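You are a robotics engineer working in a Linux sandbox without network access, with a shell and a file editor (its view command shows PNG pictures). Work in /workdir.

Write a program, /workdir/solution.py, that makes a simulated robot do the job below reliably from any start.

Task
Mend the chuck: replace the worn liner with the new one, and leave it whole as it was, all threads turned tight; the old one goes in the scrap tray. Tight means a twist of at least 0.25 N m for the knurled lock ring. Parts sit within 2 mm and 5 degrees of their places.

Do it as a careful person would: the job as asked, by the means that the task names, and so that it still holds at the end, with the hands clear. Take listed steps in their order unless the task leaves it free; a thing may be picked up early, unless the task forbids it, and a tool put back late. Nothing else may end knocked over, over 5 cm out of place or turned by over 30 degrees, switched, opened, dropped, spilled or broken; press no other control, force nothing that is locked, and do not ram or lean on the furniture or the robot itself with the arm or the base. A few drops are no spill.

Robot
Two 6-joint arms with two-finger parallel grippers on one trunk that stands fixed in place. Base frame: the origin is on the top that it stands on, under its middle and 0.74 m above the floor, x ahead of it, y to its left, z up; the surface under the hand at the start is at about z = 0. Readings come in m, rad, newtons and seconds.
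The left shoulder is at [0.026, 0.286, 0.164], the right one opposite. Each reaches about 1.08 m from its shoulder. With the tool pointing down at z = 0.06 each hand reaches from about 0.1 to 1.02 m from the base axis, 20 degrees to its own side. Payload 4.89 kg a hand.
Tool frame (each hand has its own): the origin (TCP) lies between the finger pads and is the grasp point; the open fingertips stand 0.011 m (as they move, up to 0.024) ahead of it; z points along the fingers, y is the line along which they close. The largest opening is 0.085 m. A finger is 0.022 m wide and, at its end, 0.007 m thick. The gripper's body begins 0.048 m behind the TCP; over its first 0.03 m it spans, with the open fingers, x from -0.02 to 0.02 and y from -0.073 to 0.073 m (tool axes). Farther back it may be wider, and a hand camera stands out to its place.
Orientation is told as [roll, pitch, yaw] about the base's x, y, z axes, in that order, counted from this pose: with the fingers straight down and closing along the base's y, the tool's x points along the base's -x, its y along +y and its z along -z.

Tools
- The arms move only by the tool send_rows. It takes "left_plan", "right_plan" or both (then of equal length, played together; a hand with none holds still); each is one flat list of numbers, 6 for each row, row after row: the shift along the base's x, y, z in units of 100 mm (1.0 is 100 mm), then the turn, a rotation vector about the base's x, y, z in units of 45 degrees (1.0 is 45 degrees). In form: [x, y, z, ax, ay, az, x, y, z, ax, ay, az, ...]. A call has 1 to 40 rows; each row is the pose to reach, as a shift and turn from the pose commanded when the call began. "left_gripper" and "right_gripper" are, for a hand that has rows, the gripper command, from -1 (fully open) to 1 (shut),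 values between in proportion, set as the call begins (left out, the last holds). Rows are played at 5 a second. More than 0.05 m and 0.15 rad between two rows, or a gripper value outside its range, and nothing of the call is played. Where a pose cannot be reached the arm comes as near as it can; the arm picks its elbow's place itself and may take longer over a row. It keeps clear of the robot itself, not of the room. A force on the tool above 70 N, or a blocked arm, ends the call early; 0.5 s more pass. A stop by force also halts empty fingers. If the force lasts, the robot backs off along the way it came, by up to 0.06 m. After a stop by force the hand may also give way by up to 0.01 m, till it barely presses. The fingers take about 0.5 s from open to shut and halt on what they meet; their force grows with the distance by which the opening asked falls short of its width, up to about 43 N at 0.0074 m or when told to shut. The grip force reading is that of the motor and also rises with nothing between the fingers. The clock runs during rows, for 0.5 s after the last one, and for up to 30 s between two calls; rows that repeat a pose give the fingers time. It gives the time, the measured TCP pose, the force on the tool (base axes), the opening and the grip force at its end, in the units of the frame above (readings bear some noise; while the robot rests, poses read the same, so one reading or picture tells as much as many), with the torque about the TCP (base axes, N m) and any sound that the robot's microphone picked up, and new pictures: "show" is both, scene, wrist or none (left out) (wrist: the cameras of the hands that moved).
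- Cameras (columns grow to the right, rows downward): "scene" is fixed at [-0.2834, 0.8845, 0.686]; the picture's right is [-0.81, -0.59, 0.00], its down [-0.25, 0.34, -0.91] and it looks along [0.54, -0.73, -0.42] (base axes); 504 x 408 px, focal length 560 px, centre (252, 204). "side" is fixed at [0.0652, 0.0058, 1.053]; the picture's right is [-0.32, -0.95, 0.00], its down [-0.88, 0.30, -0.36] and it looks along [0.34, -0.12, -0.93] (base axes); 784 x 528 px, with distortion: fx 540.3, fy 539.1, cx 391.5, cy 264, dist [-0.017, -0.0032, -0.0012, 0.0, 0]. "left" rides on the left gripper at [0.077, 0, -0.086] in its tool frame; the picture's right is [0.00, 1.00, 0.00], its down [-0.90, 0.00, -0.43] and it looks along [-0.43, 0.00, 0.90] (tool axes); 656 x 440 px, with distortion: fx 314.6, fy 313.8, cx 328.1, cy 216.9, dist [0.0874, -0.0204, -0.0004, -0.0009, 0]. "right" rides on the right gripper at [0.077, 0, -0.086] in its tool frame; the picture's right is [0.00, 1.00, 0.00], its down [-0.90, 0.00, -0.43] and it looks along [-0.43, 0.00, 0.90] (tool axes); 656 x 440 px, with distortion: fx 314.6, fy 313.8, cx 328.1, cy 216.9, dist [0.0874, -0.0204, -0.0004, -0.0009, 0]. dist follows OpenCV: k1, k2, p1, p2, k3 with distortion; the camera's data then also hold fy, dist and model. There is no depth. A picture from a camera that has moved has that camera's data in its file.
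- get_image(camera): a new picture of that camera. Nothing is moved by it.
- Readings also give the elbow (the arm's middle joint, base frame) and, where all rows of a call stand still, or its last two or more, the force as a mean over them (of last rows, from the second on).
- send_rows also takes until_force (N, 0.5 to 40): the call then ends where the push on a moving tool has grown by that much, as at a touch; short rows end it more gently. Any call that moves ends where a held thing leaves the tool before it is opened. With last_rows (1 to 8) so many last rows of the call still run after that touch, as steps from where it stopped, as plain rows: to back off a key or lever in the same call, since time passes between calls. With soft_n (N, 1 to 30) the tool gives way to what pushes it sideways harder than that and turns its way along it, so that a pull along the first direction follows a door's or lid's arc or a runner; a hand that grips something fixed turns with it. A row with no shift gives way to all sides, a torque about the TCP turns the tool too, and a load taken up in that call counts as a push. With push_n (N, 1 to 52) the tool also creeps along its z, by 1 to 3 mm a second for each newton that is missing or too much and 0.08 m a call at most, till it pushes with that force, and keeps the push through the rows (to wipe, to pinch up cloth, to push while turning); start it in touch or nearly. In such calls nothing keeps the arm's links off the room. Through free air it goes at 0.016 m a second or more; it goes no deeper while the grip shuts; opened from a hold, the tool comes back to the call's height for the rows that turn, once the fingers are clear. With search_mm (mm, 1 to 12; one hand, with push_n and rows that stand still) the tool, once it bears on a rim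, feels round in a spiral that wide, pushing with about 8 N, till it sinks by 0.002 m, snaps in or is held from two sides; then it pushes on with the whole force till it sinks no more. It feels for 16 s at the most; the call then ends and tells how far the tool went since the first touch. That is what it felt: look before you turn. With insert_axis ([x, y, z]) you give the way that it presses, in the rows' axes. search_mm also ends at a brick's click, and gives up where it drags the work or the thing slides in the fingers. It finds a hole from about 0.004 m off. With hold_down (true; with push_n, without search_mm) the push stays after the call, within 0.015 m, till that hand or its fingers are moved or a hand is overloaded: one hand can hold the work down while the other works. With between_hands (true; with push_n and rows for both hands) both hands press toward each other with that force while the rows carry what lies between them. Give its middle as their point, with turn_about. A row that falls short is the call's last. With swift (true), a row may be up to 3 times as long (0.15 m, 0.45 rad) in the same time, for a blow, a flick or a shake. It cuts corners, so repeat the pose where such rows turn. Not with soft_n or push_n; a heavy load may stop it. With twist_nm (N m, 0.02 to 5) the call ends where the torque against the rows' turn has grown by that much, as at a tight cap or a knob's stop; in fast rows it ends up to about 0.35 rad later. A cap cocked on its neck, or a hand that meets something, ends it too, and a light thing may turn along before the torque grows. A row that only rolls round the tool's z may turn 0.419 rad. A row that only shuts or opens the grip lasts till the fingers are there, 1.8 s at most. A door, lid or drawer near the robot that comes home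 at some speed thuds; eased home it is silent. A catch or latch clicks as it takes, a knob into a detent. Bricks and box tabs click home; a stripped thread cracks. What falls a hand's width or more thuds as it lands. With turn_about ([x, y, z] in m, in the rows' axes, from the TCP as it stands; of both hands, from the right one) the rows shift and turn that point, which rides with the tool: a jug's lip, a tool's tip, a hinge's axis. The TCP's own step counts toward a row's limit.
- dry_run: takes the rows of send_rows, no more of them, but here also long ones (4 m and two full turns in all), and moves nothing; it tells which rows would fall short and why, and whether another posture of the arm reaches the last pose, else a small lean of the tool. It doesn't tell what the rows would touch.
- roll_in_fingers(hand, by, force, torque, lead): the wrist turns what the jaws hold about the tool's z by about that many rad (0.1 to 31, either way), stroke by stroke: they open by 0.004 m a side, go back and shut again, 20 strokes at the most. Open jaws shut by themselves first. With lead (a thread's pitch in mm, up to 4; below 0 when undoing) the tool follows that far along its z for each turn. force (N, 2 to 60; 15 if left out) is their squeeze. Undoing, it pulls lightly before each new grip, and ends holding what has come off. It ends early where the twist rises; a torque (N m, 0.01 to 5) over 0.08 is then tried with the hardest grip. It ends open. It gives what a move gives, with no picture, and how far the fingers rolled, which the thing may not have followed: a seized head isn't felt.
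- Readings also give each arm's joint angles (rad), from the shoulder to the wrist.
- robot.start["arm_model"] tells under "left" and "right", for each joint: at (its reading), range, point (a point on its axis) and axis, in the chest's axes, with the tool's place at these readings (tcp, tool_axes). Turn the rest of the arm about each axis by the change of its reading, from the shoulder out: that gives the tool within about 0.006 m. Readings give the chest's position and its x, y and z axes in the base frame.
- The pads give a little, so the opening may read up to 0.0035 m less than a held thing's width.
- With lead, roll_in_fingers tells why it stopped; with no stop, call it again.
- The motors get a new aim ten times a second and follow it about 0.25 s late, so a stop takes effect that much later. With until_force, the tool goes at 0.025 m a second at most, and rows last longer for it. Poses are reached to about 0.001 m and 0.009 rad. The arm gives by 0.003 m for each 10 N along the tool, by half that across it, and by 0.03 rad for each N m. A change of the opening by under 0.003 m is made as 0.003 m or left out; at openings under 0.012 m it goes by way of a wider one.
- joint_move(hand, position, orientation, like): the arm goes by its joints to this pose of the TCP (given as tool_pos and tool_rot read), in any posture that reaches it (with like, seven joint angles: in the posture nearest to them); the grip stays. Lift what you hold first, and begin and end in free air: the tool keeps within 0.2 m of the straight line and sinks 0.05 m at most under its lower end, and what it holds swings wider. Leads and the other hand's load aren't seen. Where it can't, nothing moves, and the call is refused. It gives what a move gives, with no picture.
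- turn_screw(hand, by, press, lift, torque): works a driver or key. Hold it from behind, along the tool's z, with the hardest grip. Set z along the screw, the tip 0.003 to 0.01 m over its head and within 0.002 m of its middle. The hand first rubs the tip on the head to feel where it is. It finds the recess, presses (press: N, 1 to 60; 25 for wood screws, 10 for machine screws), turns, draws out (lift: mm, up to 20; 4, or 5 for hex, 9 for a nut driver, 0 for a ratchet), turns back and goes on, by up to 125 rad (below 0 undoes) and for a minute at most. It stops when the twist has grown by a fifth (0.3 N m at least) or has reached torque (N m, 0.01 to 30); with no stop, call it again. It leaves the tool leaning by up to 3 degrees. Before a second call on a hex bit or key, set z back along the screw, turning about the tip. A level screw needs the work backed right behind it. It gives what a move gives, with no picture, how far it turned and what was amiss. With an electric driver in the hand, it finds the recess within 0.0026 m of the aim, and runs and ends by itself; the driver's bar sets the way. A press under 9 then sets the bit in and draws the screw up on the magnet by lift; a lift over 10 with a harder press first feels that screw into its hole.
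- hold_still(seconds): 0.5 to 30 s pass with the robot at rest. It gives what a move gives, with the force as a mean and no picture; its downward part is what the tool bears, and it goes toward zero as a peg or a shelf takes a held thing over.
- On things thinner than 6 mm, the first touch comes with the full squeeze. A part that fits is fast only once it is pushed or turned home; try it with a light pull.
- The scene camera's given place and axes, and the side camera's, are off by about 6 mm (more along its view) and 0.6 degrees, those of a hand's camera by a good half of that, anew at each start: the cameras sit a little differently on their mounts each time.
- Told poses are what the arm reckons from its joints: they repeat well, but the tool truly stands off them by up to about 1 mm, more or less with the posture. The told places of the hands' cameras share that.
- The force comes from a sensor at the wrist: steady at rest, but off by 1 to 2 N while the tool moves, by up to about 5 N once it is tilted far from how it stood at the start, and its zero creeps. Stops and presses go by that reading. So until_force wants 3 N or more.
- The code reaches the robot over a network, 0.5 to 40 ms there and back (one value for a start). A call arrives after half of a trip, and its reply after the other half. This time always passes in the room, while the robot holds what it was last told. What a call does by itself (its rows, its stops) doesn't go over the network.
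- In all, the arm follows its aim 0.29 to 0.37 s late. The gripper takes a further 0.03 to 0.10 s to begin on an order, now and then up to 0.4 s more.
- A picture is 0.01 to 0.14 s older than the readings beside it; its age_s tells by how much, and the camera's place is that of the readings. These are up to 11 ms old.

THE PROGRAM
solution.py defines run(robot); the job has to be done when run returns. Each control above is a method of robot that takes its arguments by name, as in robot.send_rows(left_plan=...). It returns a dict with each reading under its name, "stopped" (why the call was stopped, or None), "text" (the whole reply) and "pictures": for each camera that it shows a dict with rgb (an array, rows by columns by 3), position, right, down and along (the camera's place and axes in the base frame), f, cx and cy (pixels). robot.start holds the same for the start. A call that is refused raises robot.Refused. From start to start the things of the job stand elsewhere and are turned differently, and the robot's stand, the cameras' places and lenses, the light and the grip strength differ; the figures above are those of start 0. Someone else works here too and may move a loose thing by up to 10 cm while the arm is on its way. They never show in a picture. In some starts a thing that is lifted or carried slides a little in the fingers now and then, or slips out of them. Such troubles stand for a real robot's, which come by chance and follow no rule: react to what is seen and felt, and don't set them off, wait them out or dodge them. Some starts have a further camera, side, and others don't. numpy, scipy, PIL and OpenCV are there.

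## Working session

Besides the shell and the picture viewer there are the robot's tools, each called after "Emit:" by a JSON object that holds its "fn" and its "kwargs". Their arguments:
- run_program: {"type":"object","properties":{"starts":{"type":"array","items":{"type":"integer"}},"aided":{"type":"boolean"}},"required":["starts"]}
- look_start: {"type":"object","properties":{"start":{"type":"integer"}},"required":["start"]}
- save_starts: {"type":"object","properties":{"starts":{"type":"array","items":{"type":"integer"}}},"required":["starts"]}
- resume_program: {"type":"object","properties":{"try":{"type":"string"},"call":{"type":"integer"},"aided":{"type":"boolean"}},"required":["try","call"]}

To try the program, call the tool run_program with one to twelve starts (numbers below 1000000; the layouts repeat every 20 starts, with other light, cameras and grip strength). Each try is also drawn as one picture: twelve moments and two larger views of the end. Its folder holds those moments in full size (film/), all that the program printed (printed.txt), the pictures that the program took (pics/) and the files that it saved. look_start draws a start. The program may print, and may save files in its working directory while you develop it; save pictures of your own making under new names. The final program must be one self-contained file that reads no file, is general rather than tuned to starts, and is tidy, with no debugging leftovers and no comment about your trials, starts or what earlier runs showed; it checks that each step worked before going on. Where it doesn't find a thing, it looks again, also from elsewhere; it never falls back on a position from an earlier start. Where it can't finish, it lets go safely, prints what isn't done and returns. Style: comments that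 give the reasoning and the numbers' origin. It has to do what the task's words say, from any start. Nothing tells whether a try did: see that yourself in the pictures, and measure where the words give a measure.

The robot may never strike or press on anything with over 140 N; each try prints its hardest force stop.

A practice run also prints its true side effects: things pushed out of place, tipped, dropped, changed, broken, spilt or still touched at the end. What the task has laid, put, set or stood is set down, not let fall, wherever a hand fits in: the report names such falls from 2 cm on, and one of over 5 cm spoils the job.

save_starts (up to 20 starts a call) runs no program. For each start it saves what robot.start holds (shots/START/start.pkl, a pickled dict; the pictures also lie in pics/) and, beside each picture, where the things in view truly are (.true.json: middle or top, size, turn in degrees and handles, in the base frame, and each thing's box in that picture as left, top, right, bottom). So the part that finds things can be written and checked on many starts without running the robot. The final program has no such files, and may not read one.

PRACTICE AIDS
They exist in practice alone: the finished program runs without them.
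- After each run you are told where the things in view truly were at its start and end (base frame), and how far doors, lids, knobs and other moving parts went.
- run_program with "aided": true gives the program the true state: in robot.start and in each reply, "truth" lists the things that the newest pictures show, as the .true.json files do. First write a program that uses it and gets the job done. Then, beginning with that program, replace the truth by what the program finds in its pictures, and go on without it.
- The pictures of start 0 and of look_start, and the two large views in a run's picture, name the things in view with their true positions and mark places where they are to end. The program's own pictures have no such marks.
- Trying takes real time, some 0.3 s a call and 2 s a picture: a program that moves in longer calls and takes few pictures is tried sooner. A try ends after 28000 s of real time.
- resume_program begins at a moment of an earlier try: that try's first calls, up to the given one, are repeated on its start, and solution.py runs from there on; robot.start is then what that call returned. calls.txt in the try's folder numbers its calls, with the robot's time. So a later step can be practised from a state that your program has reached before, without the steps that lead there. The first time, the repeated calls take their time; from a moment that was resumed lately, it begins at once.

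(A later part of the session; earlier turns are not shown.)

```bash
cd /workdir && cat src/c_plan.py && cat src/z_dbg.py
```

```text
# ---------------------------------------------------------------- room to move

CELL = 0.005
BENCH = np.stack(np.meshgrid(np.arange(-0.1, 0.75, CELL), np.arange(-0.55, 0.55, CELL), [0.0]), -1)[:, :, 0]
BODY_TOP = 0.071     # the chuck's body, on which the parts are stacked
BODY_BORE = 0.021
CLUTTER_TOP = 0.15
SHOULDER = (0.026, 0.286)


def disc(centre, radius, top):
    return np.array([[centre[0], centre[1], top]] + [
        [centre[0] + r * x, centre[1] + r * y, top] for r in (radius / 2, radius) for x, y, _ in CIRCLE[::2]])


class Room:
    """What stands where. Obstacles are upright columns, each given by its top point."""

    def __init__(self):
        self.bare = np.zeros(BENCH.shape[:2], bool)
        self.leaflet = self.clutter = np.zeros((0, 3))
        self.chuck = None
        self.tray = None
        self.parts = {}

    def map_bench(self, shots):
        """Note where the mat lies bare, and where white things that are no part of the job stand on it."""
        self.bare = np.any([shot.shows("mat", BENCH) for shot in shots], 0)
        white = np.sum([shot.shows("white", BENCH) for shot in shots], 0) > 1
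        cells = BENCH[::2, ::2][binary_opening(white & ~self.bare, np.ones((3, 3)))[::2, ::2]]
        unexplained = KDTree(self.columns()[:, :2]).query(cells[:, :2])[0] > 0.05
        self.clutter = cells[unexplained & (cells[:, 0] > 0.25)] + UP * CLUTTER_TOP

    def on_chuck(self, point):
        return self.chuck is not None and np.linalg.norm((point - self.chuck)[:2]) < 0.03

    def seat(self, part):
        return self.chuck + UP * part.seat

    def in_tray(self, point):
        return self.tray is not None and np.all(abs((point - self.tray.centre) @ self.tray.axes)[:2] < TRAY[:2] / 2)

    def rim(self, part):
        """The mouth of the chuck's bore, into which a liner sinks out of sight."""
        return self.chuck + CIRCLE * BODY_BORE + UP * BODY_TOP if part.soft else None

    def lookalikes(self, part=None):
        """The leaflet has pictures of all parts, and the tray has the collar's colour."""
        return [self.leaflet] + ([tray_corners(self.tray)] if part is COLLAR and self.tray else [])

    def columns(self, handled=None, at_chuck=False):
        """All obstacles but the part being handled, and but the chuck if the work is done on it."""
        found = [self.leaflet, self.clutter]
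        if self.chuck is not None and not at_chuck:
            plate = BENCH[~self.bare & (np.linalg.norm(BENCH - self.chuck, axis=-1) < 0.078)]
            found += [plate + UP * 0.012, disc(self.chuck, 0.047, 0.045), disc(self.chuck, 0.027, BODY_TOP)]
        if self.tray is not None:
            corners = np.array([[1, 1, 0], [-1, 1, 0], [-1, -1, 0], [1, -1, 0], [1, 1, 0]]) * (TRAY / 2 - 0.002)
            walls = np.vstack([np.linspace(a, b, 24) for a, b in zip(corners, corners[1:])])
            found.append(self.tray.centre + walls @ self.tray.axes.T + UP * TRAY[2])
        for part, pose in self.parts.items():
            if part is not handled and not (at_chuck and self.on_chuck(pose.centre)):
                found.append(disc(pose.centre, part.radius, pose.centre[2] + standing(part, pose.tilt)))
        return np.vstack(found)

    def free_spots(self, handled):
        """Places on the bench to lay a part aside: with room all round, and then near the chuck."""
        free = self.bare.copy()
        cells = np.round((self.columns(handled)[:, 1::-1] - BENCH[0, 0, 1::-1]) / CELL).astype(int)
        free[tuple(cells[np.all((cells >= 0) & (cells < free.shape), 1)].T)] = False
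        room = distance_transform_edt(np.pad(free, 1))[1:-1, 1:-1] * CELL
        worth = 10 * np.minimum(room, 0.09) - np.linalg.norm(BENCH - self.chuck, axis=-1)
        # Within 0.25 m of its shoulder an arm cannot hold the hand upright, and beside the trunk it is cramped.
        from_shoulder = np.hypot(BENCH[..., 0] - SHOULDER[0], abs(BENCH[..., 1]) - SHOULDER[1])
        worth -= 3 * np.maximum(0.22 - BENCH[..., 0], 0) + 3 * np.maximum(0.31 - from_shoulder, 0)
        worth[(room < 0.05) | (from_shoulder < 0.26)] = -np.inf
        spots = []
        while len(spots) < 6 and worth.max() > -np.inf:
            spots.append(BENCH.reshape(-1, 3)[worth.argmax()])
            worth[np.linalg.norm(BENCH - spots[-1], axis=-1) < 0.07] = -np.inf
        return spots


def standing(part, tilt):
    """How high the part's middle is over its lowest point."""
    return part.half * abs(np.cos(tilt)) + part.radius * abs(np.sin(tilt))


def lift_needed(balls, columns, margin):
    """How far balls (x, y, z, radius) must be raised to clear the columns; not above zero if they do."""
    reach = balls[:, 3:] + margin
    within = reach ** 2 - ((balls[:, None, :2] - columns[:, :2]) ** 2).sum(-1)
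    lift = np.where(within > 0, columns[:, 2] + np.sqrt(abs(within)) - balls[:, 2:3], -1)
    over_bench = np.where(balls[:, 3] > 0.02, reach[:, 0] - balls[:, 2], -1)   # only fingers may go near it
    return max(lift.max(initial=-1), over_bench.max())


# ---------------------------------------------------------------- the hands
# A tool pose is [x, y, z, roll, pitch, yaw], its yaw not wrapped, so that it tells how the wrist is wound.

SIDES = {"left": 1, "right": -1}
FULL_OPENING = 0.085


def hand_axes(pose):
    """Ahead, sideways (the closing line) and back along the fingers; the unit matrix for an upright hand."""
    return Rotation.from_euler("xyz", pose[3:]).as_matrix()


def aimed(point, distance, pitch=0.0, yaw=0.0):
    """The tool pose whose fingers point at a point from that distance."""
    pose = np.array([*point, 0.0, pitch, yaw])
    pose[:3] += distance * hand_axes(pose)[:, 2]
    return pose


def backed(pose, distance):
    return aimed(pose[:3], distance, *pose[4:])


def raised(pose, height):
    return pose + [0, 0, height, 0, 0, 0]


def fingertips(opening):
    """How far the fingertips stand ahead of the TCP; they swing forward as they close."""
    return np.interp(opening, (0.030, 0.049, 0.058, FULL_OPENING), (0.024, 0.0215, 0.020, 0.011))


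class Hands:
    """The robot's calls, for the one hand that is at work."""

    def __init__(self, robot):
        self.robot, self.reply, self.side = robot, robot.start, "left"
        self.mounts = {side: np.zeros(6) for side in SIDES}

    def read(self, name):
        return np.array(self.reply[f"{self.side}_{name}"], float)

    @property
    def pose(self):
        pose = np.concatenate([self.read("tool_pos"), self.read("tool_rot")])
        wound = self.unwound + self.read("joint angles")[6] * SIDES[self.side]
        pose[5] += 2 * np.pi * round((wound - pose[5]) / (2 * np.pi))
        return pose

    @property
    def unwound(self):
        """The upright hand's yaw with its last joint at zero, the middle of its range."""
        return -self.read("joint angles")[0] * SIDES[self.side]

    @property
    def opening(self):
        return float(self.read("gripper_width"))

    @property
    def holding(self):
        return self.read("grasp_force") > 2 and self.opening > 0.02

    def shot(self):
        return Shot(self.robot.get_image(camera=self.side)["pictures"][self.side], self.mounts[self.side])

    def plan(self, poses):
        """Rows, as send_rows takes them, that lead from the present pose through the given ones."""
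        start = self.pose
        rows = [[*(pose - start)[:3] / 0.1,
                 *Rotation.from_matrix(hand_axes(pose) @ hand_axes(start).T).as_rotvec() / (np.pi / 4)]
                for pose in poses]
        return {f"{self.side}_plan": np.ravel(rows).tolist()}

    def steps(self, path, shift, angle):
        poses = [self.pose]
        for goal in path:
            change = goal - poses[-1]
            count = int(np.ceil(max(np.linalg.norm(change[:3]) / shift, np.linalg.norm(change[3:]) / angle, 1)))
            poses += list(np.linspace(poses[-1], goal, count + 1)[1:])
        return poses[1:]

    def reaches(self, path):
        return "fall short" not in self.robot.dry_run(**self.plan(self.steps(path, 0.08, 0.3)[-40:]))["text"]

    def move(self, *path, step=0.04, **limits):
        """Go through the poses in straight lines. True if the hand got to the last one."""
        poses = self.steps(path, step, 0.13) + [path[-1]]
        for first in range(0, len(poses), 40):
            self.reply = self.robot.send_rows(**self.plan(poses[first:first + 40]), **limits)
            if self.reply["stopped"]:
                return False
            if np.linalg.norm((self.pose - poses[first:first + 40][-1])[:3]) > 0.004:
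                return False
        return np.linalg.norm((self.pose - path[-1])[3:]) < 0.05

    def settle(self, pose):
        """One move lands within a millimetre; repeating it gets closer."""
        for _ in range(3):
            if not self.move(pose, step=0.02) or np.linalg.norm((self.pose - pose)[:3]) < 0.0004:
                break

    def grip(self, opening):
        self.reply = self.robot.send_rows(**self.plan([self.pose] * 3),
                                          **{f"{self.side}_gripper": 1 - 2 * opening / FULL_OPENING})

    def screw(self, angles, press, **limits):
        """Turn through these angles along the ring's thread, aiming lower by press. Gives why it stopped."""
        rows = [[0, 0, (angle * PITCH / 1000 / (2 * np.pi) - press) / 0.1, 0, 0, angle / (np.pi / 4)] for angle in angles]
        self.reply = self.robot.send_rows(**{f"{self.side}_plan": np.ravel(rows).tolist()}, **limits)
        return self.reply["stopped"] or ""

    def balls(self, pose, opening, load=None):
        """The hand, its wrist and its load at a pose, as balls (x, y, z, radius)."""
        pad, tip = opening / 2, fingertips(opening)
        finger = [(x, pad + 0.0035, 0.004 - tip, 0.004) for x in (-0.008, 0, 0.008)]
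        finger += [(0, pad + 0.012, 0.036 - tip, 0.013), (0, pad + 0.016, 0.04, 0.016), (0, 0.052, 0.066, 0.021)]
        body = [(0, 0, 0.09, 0.042), (0, 0, 0.14, 0.045), (0, 0, 0.19, 0.045), (0, 0, 0.242, 0.06),
                (-0.083, 0, 0.102, 0.03)]
        balls = np.array(finger + [(x, -y, z, r) for x, y, z, r in finger] + body + ([load] if load else []))
        axes = hand_axes(pose)
        balls[:, :3] = pose[:3] + balls[:, :3] @ axes.T
        # The wrist's middle is 0.242 m behind the TCP and 0.134 m beside the plane in which the arm bends;
        # a link of 0.1 m, square to the tool, leads from it to the end of the forearm.
        wrist = pose[:3] + 0.242 * axes[:, 2]
        out = (wrist - self.robot.start["arm_model"][self.side]["point"][0])[:2]
        heading = np.arctan2(out[1], out[0]) + SIDES[self.side] * np.arcsin(min(1, 0.134 / np.linalg.norm(out)))
        normal = turn(UP * heading)[:, 1]
        joint = wrist + 0.1 * unit(np.cross(axes[:, 2], normal))
        return np.vstack([balls, [*joint, 0.06], [*(joint + 0.127 * SIDES[self.side] * normal), 0.06]])


# ======== DEBUG WRAPPER ========
import pickle, builtins, time, traceback
np.set_printoptions(precision=4, suppress=True, linewidth=200)
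_log = open('log.txt', 'a'); _depth = [0]; _n = [0]; _J = [None]; _calls = [0]; _truth = {}
_NM = {'lock ring': 'knurled lock ring', 'collar': 'brass collar', 'worn liner': 'worn liner', 'new liner': 'new liner'}
def L(*a):
    t = _J[0].hands.reply['t'] if _J[0] else 0
    builtins.print('%6.1f #%d' % (t, _calls[0]), '  ' * _depth[0], *a, file=_log); _log.flush()
def S(x):
    if isinstance(x, Part): return x.name
    if isinstance(x, Pose): return 'Pose(%s tilt %.1f m %.2f)' % (x.centre, np.degrees(x.tilt), x.match)
    if isinstance(x, Shot): return 'shot%d' % x.n
    if isinstance(x, (list, tuple)): return '[' + ','.join(S(y) for y in x[:6]) + ']'
    if callable(x) or hasattr(x, '__next__'): return '_'
    return str(x)
def _wrap(cls, name):
    f = getattr(cls, name)
    def g(self, *a, **k):
        L('>', name, *[S(x) for x in a] if name != 'choose' else []); _depth[0] += 1
        try: r = f(self, *a, **k)
        finally: _depth[0] -= 1
        extra = ''
        if name == 'check_hold': extra = 'hold %s lean %.3f' % (self.hold, self.lean) + ' mis %s' % self.misread
        if name == 'calibrate': extra = '%s %s' % (self.hands.mounts[self.hands.side], self.room.chuck)
        L('<', name, S(r), extra); return r
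    setattr(cls, name, g)
for _m in 'survey calibrate change_hands choose go_above locate_tray inspect locate still_there pick lift check_hold lay release deliver lies_right bring straddle roll unscrew tighten run_down lower stack_is_whole finish'.split():
    if hasattr(Job, _m): _wrap(Job, _m)
_fit = fit
def fit(shots, part, guesses, *a, **k):
    p = _fit(shots, part, guesses, *a, **k); t = shots[-1].truth.get(_NM[part.name])
    if a[0][0] != 0.01:
        L('fit', S(shots), part.name, S(p), 'line %.2f cover %.2f' % (getattr(p, 'on_line', 0), getattr(p, 'cover', 0)), ('ERR %s true tilt %s' % (np.round((p.centre - t['centre']) * 1e3, 1), t['tilt'])) if t else '')
    return p
_fit_tray = fit_tray
def fit_tray(shot, *a):
    p = _fit_tray(shot, *a)
    if p and p.match > 0.4: L('tray', S(shot), S(p))
    return p
def _shot(self):
    o = self.robot.get_image(camera=self.side); s = Shot(o['pictures'][self.side], self.mounts[self.side])
    _n[0] += 1; s.n = _n[0]; s.truth = {t['name']: t for t in o.get('truth') or []}
    pic = dict(o['pictures'][self.side]); pic['rgb'] = None
    cv2.imwrite('s%03d.png' % s.n, o['pictures'][self.side]['rgb'][:, :, ::-1])
    pickle.dump({'pic': pic, 'mount': self.mounts[self.side], 'hand': self.side, 'truth': o.get('truth'), 'state': {k: v for k, v in self.reply.items() if k not in ('pictures', 'truth')}}, open('s%03d.pkl' % s.n, 'wb'))
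    return s
Hands.shot = _shot
_move = Hands.move
def _mv(self, *path, **k):
    r = _move(self, *path, **k)
    if not r or 'until_force' in k: L('move', self.side, path[-1], '->', self.pose, 'F', self.read('contact_force'), r, (self.reply['stopped'] or '')[:100], self.reply.get('sound') or '')
    return r
Hands.move = _mv
_screw = Hands.screw
def _sp(self, angles, *a, **k):
    r = _screw(self, angles, *a, **k)
    L('screw %.2f T %.2f' % (angles[-1], self.read('torque')[2]), self.pose, 'grip', self.read('grasp_force'), 'F', self.read('contact_force'), r[:80], self.reply.get('sound') or '')
    return r
Hands.screw = _sp
class _Proxy:
    def __init__(s, r): s._r = r; s.dry = 0
    def __getattr__(s, k):
        v = getattr(s._r, k)
        if k in ('send_rows', 'get_image', 'roll_in_fingers', 'dry_run', 'hold_still'):
            def g(**kw):
                _calls[0] += 1; o = v(**kw)
                if k == 'dry_run' and 'fall short' in o['text']: s.dry += 1; L('dry', o['text'][:130].replace('\n', ' '))
                if k == 'roll_in_fingers': L('rolled', o.get('fingers rolled'), o.get('strokes'), o[kw['hand'] + '_tool_pos'], o[kw['hand'] + '_tool_rot'], o.get('sound'))
                return o
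            return g
        return v
_init = Job.__init__
def _i(self, robot): _init(self, robot); _J[0] = self
Job.__init__ = _i
_run = run
def run(robot):
    t0 = time.time()
    try: _run(_Proxy(robot))
    except Exception:
        L(traceback.format_exc()); builtins.print(traceback.format_exc()[-1200:])
    builtins.print('calls', _calls[0], 'shots', _n[0], 'real %.0f' % (time.time() - t0))
```

```bash
cd /workdir && cat src/a_see.py src/b_room.py
```

```text
from dataclasses import dataclass
from itertools import product

import cv2
import numpy as np
from scipy.ndimage import binary_opening, distance_transform_edt, map_coordinates
from scipy.spatial import KDTree
from scipy.spatial.transform import Rotation

UP = np.array([0.0, 0.0, 1.0])


class Unfinished(Exception):
    """The job cannot go on; the text says why."""


# ---------------------------------------------------------------- the things

@dataclass(frozen=True)
class Part:
    """A turned part. Its profiles are (radius, height over its middle) in mm, top first."""
    name: str
    colour: str
    outside: tuple
    bore: tuple
    seat: float      # height of its middle once it is laid on the chuck
    depth: float     # how far ahead of the TCP its middle is held
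    squeeze: float   # the opening asked for in order to hold it
    soft: bool = False

    @property
    def radius(self):
        return max(r for r, _ in self.outside) / 1000

    @property
    def half(self):
        return self.outside[0][1] / 1000


LINER_OUTSIDE = ((18.5, 12), (19.7, 10.6), (19.7, -10.6), (18.5, -12))
LINER_BORE = ((15.5, 12), (14.3, 10), (14.3, -10), (15.5, -12))
RING = Part("lock ring", "blue", ((26.7, 15), (28.6, 12.3), (28.6, -12.3), (26.7, -15)),
            ((18.9, 15), (17.8, 12), (25, -15)), 0.081, 0.008, 0.050)
COLLAR = Part("collar", "yellow", ((23.1, 7.7), (24, 6.6), (24, -7.7)),
              ((16.2, 7.7), (15.4, 2.7), (21, -7.7)), 0.0787, 0.0155, 0.043)
WORN = Part("worn liner", "brown", LINER_OUTSIDE, LINER_BORE, 0.070, 0.022, 0.033, True)
NEW = Part("new liner", "red", LINER_OUTSIDE, LINER_BORE, 0.070, 0.022, 0.033, True)
RING_TIGHT = 0.075
TRAY = np.array([0.120, 0.100, 0.035])
TRAY_FLOOR = 0.004
LEAFLET = np.array([0.135, 0.420, 0.265])


@dataclass
class Pose:
    """Where a part is: its middle, its own axes as columns, and how well that matches the pictures."""
    centre: np.ndarray
    axes: np.ndarray
    match: float = 0.0

    @property
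    def axis(self):
        return self.axes[:, 2]

    @property
    def tilt(self):
        return float(np.arccos(np.clip(self.axis[2], -1, 1)))


def turn(vector):
    return Rotation.from_rotvec(vector).as_matrix()


def unit(vector):
    return vector / (np.linalg.norm(vector, axis=-1, keepdims=True) + 1e-12)


# ---------------------------------------------------------------- seeing

class Shot:
    """A hand camera's picture, freed of distortion and sorted into colours."""

    def __init__(self, picture, mount):
        self.f, self.middle = picture["f"], np.array([picture["cx"], picture["cy"]])
        lens = np.array([[self.f, 0, self.middle[0]], [0, picture.get("fy", self.f), self.middle[1]], [0, 0, 1]])
        ideal = lens.copy()
        ideal[1, 1] = self.f
        self.rgb = cv2.undistort(picture["rgb"], lens, np.array(picture.get("dist", [0.0] * 5)), None, ideal)
        u, _, v = np.linalg.svd(np.column_stack([picture["right"], picture["down"], picture["along"]]))
        self.told = np.array(picture["position"], float), u @ v
        self.remount(mount)

        log = np.log(cv2.GaussianBlur(self.rgb.astype(np.float32), (0, 0), 0.8) + 6)
        red, blue, light = log[..., 0] - log[..., 1], log[..., 2] - log[..., 1], log[..., 1]
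        mat = (red < -0.15) & (blue < 0.05) & (blue > -0.35) & (blue - red < 0.4) & (light > 3.7)
        if mat.any():
            red, blue, light = (c - np.median(c[mat]) for c in (red, blue, light))
        # Glare washes the anodised ring and the brass out, so the brighter a pixel, the less colour it needs.
        bluish = np.interp(self.rgb[..., 2], (210, 255), (0.56, 0.15))
        yellow = (blue < -np.interp(self.rgb[..., 0], (200, 255), (0.32, 0.12))) & (red < 0.75)
        # Where it is burnt out altogether, brass is a small white patch that borders on yellow.
        burnt = self.rgb > np.maximum(0.95 * np.percentile(self.rgb, 99.9, axis=(0, 1)), 212)
        count, patches = cv2.connectedComponents((burnt[..., 0] & burnt[..., 1]).astype(np.uint8))
        beside = np.bincount(patches[cv2.dilate(yellow.astype(np.uint8), None, iterations=3) > 0], minlength=count)
        brass = (beside > 15) & (np.bincount(patches.ravel()) < 8000) & (np.arange(count) > 0)
        self.masks = {
            "mat": (abs(red) < 0.12) & (abs(blue) < 0.11),
            "blue": (blue - red > bluish) & (blue > 0.6 * bluish) | (self.rgb[..., 2] > 248) & (self.rgb[..., 0] < 230),
            "yellow": yellow | brass[patches],
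            "red": (red > 0.75) & (blue > -0.45),
            "brown": (red > 0.36) & (red < 0.62) & (blue > -0.22) & (blue < 0.04),
            "white": (abs(red - 0.28) < 0.14) & (abs(blue - 0.1) < 0.14) & (light > -0.3),
        }

    def remount(self, mount):
        """Correct the told place by a shift and a turn in the camera's own axes."""
        position, axes = self.told
        self.position, self.axes = position + axes @ mount[:3], axes @ turn(mount[3:])

    def pixels(self, points):
        seen = (points - self.position) @ self.axes
        return self.middle + self.f * seen[..., :2] / np.maximum(seen[..., 2:], 1e-3)

    def ray(self, pixels):
        flat = (pixels - self.middle) / self.f
        return unit(np.concatenate([flat, np.ones_like(flat[..., :1])], -1) @ self.axes.T)

    def at_height(self, pixels, height):
        ray = self.ray(pixels)
        return self.position + ray * (height - self.position[2]) / np.minimum(ray[..., 2:], -1e-3)

    def shows(self, colour, points):
        column, row = np.moveaxis(self.pixels(points), -1, 0)
        return map_coordinates(self.masks[colour].astype(np.uint8), [row, column], order=0) > 0

    def cleaned(self, colour):
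        square = np.ones((3, 3), np.uint8)
        mask = cv2.morphologyEx(self.masks[colour].astype(np.uint8), cv2.MORPH_OPEN, square)
        return cv2.morphologyEx(mask, cv2.MORPH_CLOSE, square)

    def blobs(self, colour, without=()):
        """The convex outlines of the patches of one colour, leaving out bodies given as points."""
        mask = self.cleaned(colour)
        for body in without:
            ahead = body[(body - self.position) @ self.axes[:, 2] > 0.02]
            if len(ahead) > 2:
                cv2.fillConvexPoly(mask, np.round(hull(self.pixels(ahead))).astype(np.int32), 0)
        found = cv2.findContours(mask, cv2.RETR_EXTERNAL, cv2.CHAIN_APPROX_NONE)[0]
        return [hull(outline.astype(float)) for outline in found if len(outline) > 30]

    def edges(self, colour, around=None, radius=0.0):
        """Points on the borders of a colour, to a fraction of a pixel, and the borders' outward normals."""
        mask = self.cleaned(colour)
        found = cv2.findContours(mask, cv2.RETR_LIST, cv2.CHAIN_APPROX_NONE)[0]
        points = np.vstack([np.zeros((0, 2), int)] + [c[::2, 0] for c in found if len(c) > 15])
        if around is not None:
            points = points[self.ray(points) @ unit(around - self.position) > np.cos(np.arctan2(
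                radius, np.linalg.norm(around - self.position)))]
        down, right = np.gradient(cv2.GaussianBlur(mask.astype(np.float32), (0, 0), 2.0))
        normals = -unit(np.column_stack([slope[points[:, 1], points[:, 0]] for slope in (right, down)]))
        # A mask's border lies wherever its threshold falls; the true edge is the steepest change near it.
        along = np.arange(-3, 4.01, 0.25)
        column, row = np.moveaxis(points[:, None] + along[:, None] * normals[:, None], -1, 0)
        profile = np.stack([map_coordinates(self.rgb[..., c].astype(np.float32), [row, column], order=1,
                                            mode="nearest") for c in range(3)], -1)
        along = along[2:-2]
        change = np.linalg.norm(profile[:, 4:] - profile[:, :-4], axis=-1) * np.exp(-((along - 0.5) / 3) ** 2)
        peak = np.maximum(change - 0.6 * change.max(1, keepdims=True), 0)
        peak = peak * (abs(along - along[change.argmax(1)][:, None]) < 1.3) + 1e-9
        return points + (peak @ along / peak.sum(1))[:, None] * normals, normals


ANGLES = np.linspace(0, 2 * np.pi, 48, endpoint=False)
CIRCLE = np.column_stack([np.cos(ANGLES), np.sin(ANGLES), 0 * ANGLES])
NO_MATCH = 50.0   # pixels: the misfit given to an edge that no line of the model can stand for


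def circles(profile, pose):
    return pose.centre + np.array([CIRCLE * r + UP * z for r, z in profile]) @ pose.axes.T / 1000


def hull(pixels):
    pixels = pixels.reshape(-1, 2)
    return pixels[cv2.convexHull(pixels.astype(np.float32), returnPoints=False)[:, 0]]


def beyond(polygons, edges, sign=1):
    """How far each edge point lies outside the overlap of convex polygons.

    With sign -1 the overlap is a hole in the colour. An edge that faces the wrong way does not match.
    """
    points, facing = edges
    normals, offsets = [], []
    for corners in polygons:
        normal = unit(np.roll(corners, -1, 0) - corners) @ [[0, -1], [1, 0]]
        normal *= np.sign(np.sum(normal * (corners - corners.mean(0))))
        normals.append(normal)
        offsets.append(np.sum(normal * corners, 1))
    normals = np.vstack(normals)
    distance = points @ normals.T - np.concatenate(offsets)
    agrees = sign * np.sum(normals[distance.argmax(1)] * facing, 1) > 0.6
    return np.where(agrees, distance.max(1), NO_MATCH)


def misfit(shot, part, pose, edges):
    """Each edge point's distance in pixels from the nearest line along which the part's colour may end.

    These are its silhouette and the gap seen through its bore, and also the two rims of the face
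    toward the camera, since walls in shadow lose their colour.
    """
    outside, bore = shot.pixels(circles(part.outside, pose)), shot.pixels(circles(part.bore, pose))
    face = 0 if pose.axis @ (shot.position - pose.centre) > 0 else -1
    lines = np.array([beyond([hull(outside)], edges), beyond([outside[face]], edges),
                      beyond(bore, edges, -1), beyond([bore[face]], edges, -1)])
    return lines[abs(lines).argmin(0), np.arange(lines.shape[1])]


def solve(residuals, spread, scales=(8, 4, 2, 1)):
    """Robust Gauss-Newton from zero, with a Gaussian prior of the given spread on each unknown.

    The scale beyond which a residual counts as a stray edge shrinks from round to round.
    """
    spread = np.array(spread, float)
    x, eye = np.zeros(len(spread)), np.eye(len(spread))
    for scale in np.repeat(scales, 3):
        r = residuals(x * spread)
        slopes = np.column_stack([(residuals((x + 1e-4 * step) * spread) - r) / 1e-4 for step in eye])
        # Neighbouring edge points share their errors, so each counts as a reading good to 2 pixels.
        weight = (abs(slopes).max(1) < 1000) / (1 + (r / scale) ** 2) ** 1.5 / 2.0 ** 2
        x -= np.linalg.solve(slopes.T @ (slopes * weight[:, None]) + eye, slopes.T @ (weight * r) + x)
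    return x * spread


def covered(shot, part, pose):
    """The share of the part's expected picture that has its colour."""
    model = np.zeros(shot.rgb.shape[:2], np.uint8)
    cv2.fillConvexPoly(model, np.round(hull(shot.pixels(circles(part.outside, pose)))).astype(np.int32), 1)
    face = 0 if pose.axis @ (shot.position - pose.centre) > 0 else -1
    cv2.fillConvexPoly(model, np.round(shot.pixels(circles(part.bore, pose)[face])).astype(np.int32), 0)
    return shot.masks[part.colour][model > 0].sum() / max(model.sum(), 1)


def fit(shots, part, guesses, shift, tip, rim=None):
    """The pose that best explains the shots, starting from each guess in turn.

    shift (three values) and tip (two) say how far off a guess may be, along and about its own axes.
    Where the part vanishes behind the given rim, its colour ends at an edge that is not its own.
    """
    reach = 1.2 * np.hypot(part.radius, part.half) + max(shift)
    edges = []
    for shot in shots:
        found = shot.edges(part.colour, guesses[0].centre, reach)
        own = slice(None) if rim is None else abs(beyond([shot.pixels(rim)], found)) > 3
        edges.append((found[0][own], found[1][own]))
    if min(len(points) for points, _ in edges) < 20:
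        return Pose(guesses[0].centre, guesses[0].axes)
    poses = []
    for guess in guesses:
        def moved(x):
            return Pose(guess.centre + guess.axes @ x[:3], turn(guess.axes[:, :2] @ x[3:]) @ guess.axes)

        def residuals(x):
            return np.concatenate([misfit(s, part, moved(x), e) for s, e in zip(shots, edges)])

        x = solve(residuals, list(shift) + list(tip))
        pose = moved(x)
        pose.on_line = np.mean(1 / (1 + (residuals(x) / 1.5) ** 2))
        pose.cover = min(covered(shot, part, pose) for shot in shots)
        pose.match = pose.on_line * min(1.0, pose.cover / 0.6)
        poses.append(pose)
    best = max(poses, key=lambda pose: pose.match)
    return best if best.match > poses[0].match + 0.03 else poses[0]


def calibrate(shots, guess):
    """A hand camera's mounting error and the chuck's axis, from several shots of the mounted ring."""
    edges = [shot.edges(RING.colour, guess, 0.05) for shot in shots]

    def residuals(x):
        for shot in shots:
            shot.remount(x[:6])
        ring = Pose(guess + [x[6], x[7], 0], np.eye(3))
        return np.concatenate([misfit(s, RING, ring, e) for s, e in zip(shots, edges)])

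    x = solve(residuals, [0.003] * 3 + [0.005] * 3 + [0.01] * 2, (16, 8, 4, 2, 1))
    return x[:6], guess + [x[6], x[7], 0], np.mean(abs(residuals(x)) < 1.5)


def spot(shot, part, height, without=()):
    """Places at the given height where a patch has the part's colour and about its size."""
    places = []
    for outline in shot.blobs(part.colour, without):
        middle, size, _ = cv2.minAreaRect(shot.at_height(outline, height)[:, :2].astype(np.float32))
        if min(size) > 0.8 * part.half + 0.4 * part.radius and max(size) < 3.6 * part.radius:
            places.append(np.array([*middle, height]))
    return places


def meeting_point(lines):
    """The point nearest to several lines, each a point and a unit direction."""
    across = [np.eye(3) - np.outer(way, way) for _, way in lines]
    return np.linalg.lstsq(sum(across), sum(a @ point for a, (point, _) in zip(across, lines)), rcond=None)[0]


def tray_corners(tray):
    """The outline of the tray's top and foot; its corners are rounded and its walls draw in downward."""
    quarter = np.array([[-0.012, 0.0], [-0.0035, -0.0035], [0.0, -0.012]]) + TRAY[:2] / 2
    outline = np.vstack([quarter * [x, y] for x in (1, -1) for y in (1, -1)])
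    levels = [np.column_stack([outline * scale, np.full(len(outline), z)]) for scale, z in ((1, TRAY[2]), (0.93, 0))]
    return tray.centre + np.vstack(levels) @ tray.axes.T


def fit_tray(shot, last, without):
    """The scrap tray's pose by its silhouette. Its match is the share of that outline that was seen."""
    guesses = [] if last is None else [last]
    for outline in shot.blobs("yellow", without):
        middle, size, degrees = cv2.minAreaRect(shot.at_height(outline, TRAY[2])[:, :2].astype(np.float32))
        if 0.7 * TRAY[1] < max(size) < 1.6 * TRAY[0]:
            guesses += [Pose(np.array([*middle, 0]), turn(UP * np.radians(degrees + d))) for d in (0, 90)]
    poses = []
    for guess in guesses:
        edges = shot.edges("yellow", guess.centre, 0.11)

        def moved(x):
            return Pose(guess.centre + [x[0], x[1], 0], turn(UP * x[2]) @ guess.axes)

        def residuals(x):
            return beyond([hull(shot.pixels(tray_corners(moved(x))))], edges)

        x = solve(residuals, (0.02, 0.02, 0.2), (16, 8, 4, 2))
        pose = moved(x)
        length = cv2.arcLength(hull(shot.pixels(tray_corners(pose))).astype(np.float32), True)
        pose.match = 2 * np.sum(abs(residuals(x)) < 3) / length   # edge points lie two pixels apart
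        poses.append(pose)
    return max(poses, key=lambda pose: pose.match, default=None)


def fit_leaflet(shots):
    """Points on the leaflet's stand, found by its foot: the longest white edge on the mat that faces the robot."""
    feet, facing = [], []
    for shot in shots:
        points, normals = shot.edges("white")
        foot, before = shot.at_height(points, 0), shot.at_height(points + 8 * normals, 0)
        keep = shot.shows("mat", before) & (abs(foot[:, 0] - 0.42) < 0.3) & (abs(foot[:, 1]) < 0.5)
        feet.append(foot[keep])
        facing.append(unit(before - foot)[keep])
    feet, facing = np.vstack(feet), np.vstack(facing)
    votes, line = 40, None
    for heading in np.arange(-0.8, 0.8, 0.01):
        axes = turn(UP * heading)
        near = feet[facing @ axes[:, 0] < -0.9] @ axes
        for distance in np.arange(0.0, 0.9, 0.004):
            on = near[abs(near[:, 0] - distance) < 0.005]
            if len(on) > votes:
                votes, line = len(on), (axes, on)
    if line is None:
        return np.zeros((0, 3))
    axes, on = line
    # If less than its width was seen, the rest may lie on either side.
    right, left = np.percentile(on[:, 1], [1, 99])
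    right, left = min(right, left - LEAFLET[1]) - 0.01, max(left, right + LEAFLET[1]) + 0.01
    back, along = (a.ravel() for a in np.meshgrid(np.arange(0, 0.2, 0.01), np.arange(right, left + 0.005, 0.01)))
    height = np.minimum(back / LEAFLET[0], 1) * LEAFLET[2]
    return np.column_stack([on[:, 0].mean() - 0.003 + back, along, height]) @ axes.T
```

```bash
cd /workdir && for r in 062_start39 061_start24 062_start20; do echo == $r; grep -n "screw\|run_down\|roll\|tighten" runs/$r/log.txt | cut -c1-330; done
```

```text
== 062_start39
30:  72.9 #40    > unscrew Pose([ 0.2101 -0.0002  0.0747] tilt 2.5 m 0.68)
34:  80.3 #43      > roll -26 1.0
35:  81.3 #45        rolled -14.312 6 [0.2097, 0.0009, 0.0878] [0.009, -0.014, 1.761] None
36: 144.9 #45      < roll  
37: 144.9 #45      > roll -26 1.0
38: 147.9 #49        rolled -6.283 3 [0.2096, 0.0008, 0.095] [0.0, 0.005, 1.761] None
39: 179.9 #49      < roll it has come off its thread and is still held 
46: 181.9 #51    < unscrew None 
463: 470.6 #272  > tighten
467: 476.1 #275    > roll 26 0.45
468: 477.1 #277      rolled 19.199 7 [0.2095, 0.0003, 0.0837] [0.0, 0.002, 2.792] None
469: 543.5 #277    < roll  
470: 543.5 #277    > roll 26 0.45
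471: 546.5 #281      rolled 0.384 2 [0.2099, -0.0003, 0.0838] [-0.002, 0.007, -1.045] None
472: 569.0 #281    < roll the twist at the wrist rose to the torque asked for 
487: 576.5 #289  < tighten True 
491: 583.3 #292  > run_down
492: 596.6 #298    screw 3.00 T -0.04 [ 0.2092  0.0004  0.0843 -0.002   0.007  -0.63  ] grip 29.3 F [-2.3  2.3 -0.3]  
493: 614.9 #304    screw -5.40 T -0.58 [ 0.2094  0.0003  0.0788  0.      0.005  -3.4052] grip 23.7 F [ 0.2 -0.5  0.1] stopped in row 39 (left hand): the torque grew by the amount asked; the commande 
494: 614.9 #304  < run_down 2.1821853071795863 
495: 614.9 #304  > run_down
496: 623.2 #310    screw 3.00 T -0.02 [ 0.21   -0.0001  0.0833  0.      0.004  -0.621 ] grip 23.5 F [ 1.4 -4.1 -0.2]  
497: 636.8 #315    screw -5.40 T -0.12 [ 0.2105 -0.0006  0.0787  0.      0.002  -0.431 ] grip 25.9 F [ 2.  -0.1  1.7] stopped in row 19 (left hand): the torque grew by the amount asked; the commande 
498: 636.8 #315  < run_down -0.7960000000000003 
499: 641.8 #319  > roll 3 0.75
500: 644.9 #323    rolled 0.0 2 [0.2095, 0.0002, 0.0836] [0.0, 0.0, -0.91] None
501: 657.3 #323  < roll the twist at the wrist rose to the torque asked for 
502: 657.3 #323  > tighten
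506: 663.9 #326    > roll 26 0.45
507: 664.9 #328      rolled 0.0 2 [0.2093, 0.0001, 0.0836] [0.0, 0.0, -0.011] None
508: 677.2 #328    < roll the twist at the wrist rose to the torque asked for 
523: 683.1 #336  < tighten True 
== 061_start24
30:  75.2 #40    > unscrew Pose([0.3595 0.1004 0.0746] tilt 1.3 m 0.82)
34:  82.5 #43      > roll -26 1.0
35:  83.6 #45        rolled -14.661 6 [0.3598, 0.1003, 0.0873] [0.005, -0.009, 2.086] None
36: 151.8 #45      < roll  
37: 151.8 #45      > roll -26 1.0
38: 152.9 #47        rolled -6.283 3 [0.3595, 0.1004, 0.0945] [-0.003, -0.003, 2.084] None
39: 186.1 #47      < roll it has come off its thread and is still held 
46: 188.2 #49    < unscrew None 
1551:1105.8 #821  > tighten
1555:1111.6 #824    > roll 26 0.45
1556:1112.7 #826      rolled 18.85 7 [0.3601, 0.1003, 0.086] [-0.007, -0.011, -3.127] None
1557:1181.3 #826    < roll  
1558:1181.3 #826    > roll 26 0.45
1559:1182.4 #828      rolled 0.75 2 [0.3601, 0.1003, 0.0866] [0.0, -0.005, -0.187] None
1560:1207.1 #828    < roll the twist at the wrist rose to the torque asked for 
1575:1213.6 #836  < tighten True 
1579:1220.8 #839  > run_down
1580:1232.5 #843    screw 3.00 T 0.01 [ 0.36    0.1004  0.0839  0.002  -0.003  -0.202 ] grip 38.8 F [ 2.1 -1.3  1.5]  
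1581:1251.6 #849    screw -5.40 T -0.95 [ 0.3587  0.1002  0.0818  0.      0.     -2.868 ] grip 36.6 F [0.1 0.1 2.5] stopped in row 39 (left hand): the torque grew by the amount asked; the commande 
1582:1251.6 #849  < run_down 2.0649999999999995 
1583:1251.6 #849  > run_down
1584:1261.3 #855    screw 3.00 T -0.04 [ 0.3606  0.1     0.0848  0.002  -0.002  -0.208 ] grip 39.2 F [ 4.2 -1.8 -2.1]  
1585:1274.9 #859    screw -5.40 T -0.52 [ 0.3599  0.1003  0.0826 -0.002  -0.005  -0.691 ] grip 39.1 F [ 2.  -0.2  0.6] stopped in row 24 (left hand): the torque grew by the amount asked; the commande 
1586:1274.9 #859  < run_down -0.1200000000000001 
1587:1279.9 #863  > roll 3 0.75
1588:1283.2 #867    rolled 0.14 2 [0.3592, 0.101, 0.0829] [0.0, 0.006, -0.845] None
1589:1296.5 #867  < roll the twist at the wrist rose to the torque asked for 
1590:1296.5 #867  > tighten
1594:1303.4 #870    > roll 26 0.45
1595:1304.5 #872      rolled 0.0 2 [0.3591, 0.1002, 0.083] [0.0, 0.0, -0.024] None
1596:1316.7 #872    < roll the twist at the wrist rose to the torque asked for 
1611:1322.9 #880  < tighten True 
== 062_start20
28:  74.7 #40    > unscrew Pose([ 0.3601 -0.0492  0.0744] tilt 1.1 m 0.69)
32:  82.0 #43      > roll -26 1.0
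33:  83.0 #45        rolled -14.486 6 [0.3598, -0.0497, 0.0887] [0.008, -0.01, 1.93] None
34: 149.2 #45      < roll  
35: 149.2 #45      > roll -26 1.0
36: 150.2 #47        rolled -6.283 3 [0.36, -0.0501, 0.096] [-0.003, -0.008, 1.928] None
37: 181.9 #47      < roll it has come off its thread and is still held 
44: 183.9 #49    < unscrew None 
430: 417.7 #242  > tighten
434: 423.2 #245    > roll 26 0.45
435: 426.3 #249      rolled 17.802 7 [0.3597, -0.0497, 0.088] [-0.009, 0.002, -2.089] None
436: 491.5 #249    < roll  
437: 491.5 #249    > roll 26 0.45
438: 492.5 #251      rolled 2.374 3 [0.3603, -0.0502, 0.0881] [-0.002, -0.011, -0.518] None
439: 517.9 #251    < roll the twist at the wrist rose to the torque asked for 
453: 524.7 #259  < tighten True 
457: 531.5 #262  > run_down
458: 543.3 #268    screw 3.00 T -0.03 [ 0.3601 -0.0508  0.0844 -0.002   0.001   0.911 ] grip 35.1 F [ 0.2 -3.1 -0.2]  
459: 561.1 #274    screw -5.40 T -0.70 [ 0.3605 -0.0502  0.0805 -0.002  -0.003  -1.508 ] grip 35.8 F [0.1 1.6 0.9] stopped in row 37 (right hand): the torque grew by the amount asked; the command 
460: 561.1 #274  < run_down 1.8121853071795861 
461: 561.1 #274  > run_down
462: 570.7 #280    screw 3.00 T -0.24 [ 0.3604 -0.05    0.0838 -0.003   0.003   0.897 ] grip 34.8 F [-1.1 -2.   5.8]  
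463: 580.2 #284    screw -5.40 T -0.65 [ 0.3612 -0.0507  0.0823  0.      0.003   2.854 ] grip 32.2 F [-2.3 -0.1  1.5] stopped in row 8 (right hand): the torque grew by the amount asked; the commande 
464: 580.2 #284  < run_down -2.553814692820414 
465: 588.1 #288  > roll 3 0.75
466: 589.2 #290    rolled 0.0 2 [0.3607, -0.0501, 0.0829] [0.002, -0.002, 0.546] None
467: 601.2 #290  < roll the twist at the wrist rose to the torque asked for 
468: 601.2 #290  > tighten
472: 607.5 #293    > roll 26 0.45
473: 610.6 #297      rolled 0.0 2 [0.361, -0.0503, 0.0829] [0.0, -0.003, 0.0] None
474: 622.5 #297    < roll the twist at the wrist rose to the torque asked for 
488: 628.6 #305  < tighten True 
```

```bash
cd /workdir && ls runs/062_start39 | grep -v "^s[0-9]" ; cat runs/062_start39/printed.txt; tail -50 runs/062_start39/calls.txt | cut -c1-220; cat tk.py; cat src/xlib.py src/x1.py src/x2.py
```

```text
calls.txt
film
film.png
log.txt
pics
printed.txt
solution.py
Done: the new liner is in, the lock ring is tight and the worn liner lies in the scrap tray.
calls 350 shots 86 real 965
301 604.0 s send_rows
302 605.0 s send_rows
303 606.6 s send_rows
304 614.9 s send_rows
305 616.3 s send_rows
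306 617.5 s send_rows
307 618.5 s send_rows
308 619.6 s send_rows
309 621.0 s send_rows
310 623.2 s send_rows
311 625.4 s send_rows
312 630.0 s send_rows
313 631.0 s send_rows
314 632.4 s send_rows
315 636.8 s send_rows
316 638.2 s send_rows
317 639.8 s send_rows
318 640.8 s send_rows
319 641.8 s send_rows
320 642.8 s send_rows
321 643.9 s send_rows
322 644.9 s send_rows
323 657.3 s roll_in_fingers
324 658.5 s send_rows
325 661.3 s send_rows
326 663.9 s send_rows
327 664.9 s send_rows
328 677.2 s roll_in_fingers
329 678.4 s send_rows
330 679.6 s send_rows
331 679.7 s dry_run
332 681.3 s send_rows
333 681.3 s get_image
334 681.5 s dry_run
335 683.1 s send_rows
336 683.1 s get_image
337 686.0 s send_rows
338 690.8 s send_rows
339 695.7 s send_rows
340 695.8 s dry_run
341 698.2 s send_rows
342 698.2 s get_image
343 698.4 s dry_run
344 699.9 s send_rows
345 699.9 s get_image
346 700.0 s dry_run
347 701.6 s send_rows
348 701.6 s get_image
349 705.0 s send_rows
350 709.8 s send_rows
import sys,glob,pickle,numpy as np,cv2
sys.path.insert(0,'/workdir/src')
from a_see import *
NM={'ring':'knurled lock ring','collar':'brass collar','worn':'worn liner','new':'new liner','tray':'scrap tray'}
PT={'ring':RING,'collar':COLLAR,'worn':WORN,'new':NEW}
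def load(f): return pickle.load(open(f,'rb'))
def T(d,n):
    t=[x for x in d['truth'] if x['name']==NM.get(n,n)]; return t[0] if t else None
R0=np.diag([-1.,1.,-1.])
def rmat(rpy): return Rotation.from_euler('xyz',rpy).as_matrix()@R0
def draw(sh,part,pose,sc=3,reach=None,half=105):
    im=cv2.resize(sh.rgb[:,:,::-1],None,fx=sc,fy=sc,interpolation=cv2.INTER_CUBIC).copy()
    for prof,col in ((part.outside,(0,255,255)),(part.bore,(255,255,0))):
        for k in circles(prof,pose): cv2.polylines(im,[np.round(((sh.pixels(k)+0.5)*sc-0.5)*8).astype(np.int32)],True,col,1,cv2.LINE_AA,3)
    e=sh.edges(part.colour,pose.centre,0.05); r=misfit(sh,part,pose,e) if len(e[0]) else []
    for u,q in zip(e[0],r): cv2.circle(im,tuple(np.round((u+0.5)*sc-0.5).astype(int)),1,(0,0,255) if abs(q)>1.5 else (0,255,0),-1)
    u=sh.pixels(pose.centre)*sc; h=half*sc
    x0=int(np.clip(u[0]-h,0,im.shape[1]-2*h)); y0=int(np.clip(u[1]-h,0,im.shape[0]-2*h))
    return im[y0:y0+2*h,x0:x0+2*h]
def mont(ims,cols,out='g.png'):
    ims=list(ims)
    while len(ims)%cols: ims.append(ims[0]*0)
    cv2.imwrite(out,np.vstack([np.hstack(ims[i:i+cols]) for i in range(0,len(ims),cols)]))
RUNS=sorted(glob.glob('runs/008*')+glob.glob('runs/009*'))
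def S(run,n):
    if not run.startswith('runs/'): run=glob.glob(f'runs/{run}*')[0]
    d=load(f'{run}/s{n:03d}.pkl'); d['pic']['rgb']=cv2.imread(f'{run}/s{n:03d}.png')[:,:,::-1].copy()
    s=Shot(d['pic'],d['mount']); s.d=d; s.n=n; return s

class X:
    def __init__(s, robot):
        s.robot=robot; s.j=Job(_Proxy(robot)); s.h=h=s.j.hands
        h.side='right' if robot.start['right_tool_pos'][2]<.2 else 'left'
        c=h.pose[:3]*[1,1,0]
        s.c=np.array([.3595,-.0494,0]) if c[1]<0 else np.array([.3599,.1002,0]); s.j.room.chuck=s.c
    def truth(s):
        t=s.robot.get_image(camera=s.h.side)['truth']; return ' '.join('%s %.0f z%.3f'%(x['name'][-4:],x['yaw'],x['centre'][2]) for x in sorted(t,key=lambda x:x['name']) if x['name'][-4:] in('ring','llar'))
    def spin(s,a,step=.1,dz=None,**k):
        h=s.h; n=int(np.ceil(abs(a)/step-1e-6)); dz=a*.002/2/np.pi if dz is None else dz
        h.reply=s.j.robot.send_rows(**{h.side+'_plan':np.ravel([[0,0,dz*(i+1)/n/.1,0,0,a*(i+1)/n/(np.pi/4)] for i in range(n)]).tolist()},**k)
        return '%.2f%s%s'%(h.read('torque')[2],'!' if h.reply['stopped'] else '',h.reply.get('sound') or '')
    def regrip(s,yaw,opening,z=.083):
        h=s.h; p=aimed(s.c,z,0,yaw); h.grip(.068); h.move(p); h.settle(p); h.grip(opening)
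    def state(s):
        h=s.h; return 'yaw %.2f z %.4f grip %.0f F %s Txy %s | %s'%(h.pose[5],h.pose[2],h.read('grasp_force'),h.read('contact_force'),h.read('torque')[:2],s.truth())
    def setup0(s):
        j=s.j; h=s.h; h.side='right'; r=j.room
        h.mounts={'right':np.array([0.0005,0.0008,0.0068,0.003,0.0055,0.002]),'left':np.array([0.0014,-0.0002,-0.0014,0.005,0.003,0.0014])}
        s.c=r.chuck=np.array([.3595,-.0494,0]); j.chucks={'right':r.chuck,'left':r.chuck}; r.bare[:]=True
        r.parts[RING]=Pose(np.array([.2205,-.0496,.0152]),np.eye(3))
    def rows(s,angles,**k):
        h=s.h
        h.reply=s.j.robot.send_rows(**{h.side+'_plan':np.ravel([[0,0,0,0,0,a/(np.pi/4)] for a in angles]).tolist()},**k)
        return '%.2f%s%s'%(h.read('torque')[2],'!' if h.reply['stopped'] else '',h.reply.get('sound') or '')
    def raw(s,rows,**k):
        h=s.h; rows=np.array(rows,float)/([.1]*3+[np.pi/4]*3)
        h.reply=s.j.robot.send_rows(**{h.side+'_plan':rows.ravel().tolist()},**k)
        return '%.2f%s%s'%(h.read('torque')[2],'!' if h.reply['stopped'] else '',h.reply.get('sound') or '')
    def ring(s):
        t=[q for q in s.robot.get_image(camera=s.h.side)['truth'] if 'ring' in q['name']]; return int(t[0]['yaw'])%360

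def run(robot):
    j=Job(_Proxy(robot)); h=j.hands
    def rep(tag):
        t=[x for x in robot.get_image(camera='left')['truth'] if 'ring' in x['name']]
        print(tag,h.reply['t'],h.pose,h.opening,h.read('grasp_force'),h.read('contact_force'),(h.reply['stopped'] or '')[:60],t and (t[0]['centre'],t[0]['tilt'],t[0].get('yaw')))
    rep('start')
    h.move(raised(h.pose,0.03),step=0.01); rep('plain lift')
    h.move(raised(h.pose,0.03),step=0.01); rep('plain lift')

import dataclasses
_pt=Job.put_together
def _sab(self):
    room=self.room; h=self.hands
    for part in (COLLAR,RING):
        fl=lambda pr: tuple((r,-z) for r,z in pr[::-1])
        clone=dataclasses.replace(part,outside=fl(part.outside),bore=fl(part.bore))
        room.parts[clone]=room.parts.pop(part); self.fallen.add(clone)
        L('SABOTAGE',part.name)
        _ll=room.lookalikes; room.lookalikes=lambda p=None:_ll(part if p is clone else p)
        try: self.bring(clone,ASIDE)
        except Unfinished as e: L('SAB FAILED',e)
        room.lookalikes=_ll
        room.parts[part]=room.parts.pop(clone); self.fallen.add(part)
    L('SABOTAGE liner')
    pose=self.locate(NEW); self.pick(NEW,pose)
    if self.held:
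        self.lean-=1.1; self.check_hold=lambda:True; self.deliver(ASIDE); del self.check_hold
    L('SABOTAGE over')
    _pt(self)
Job.put_together=_sab
```

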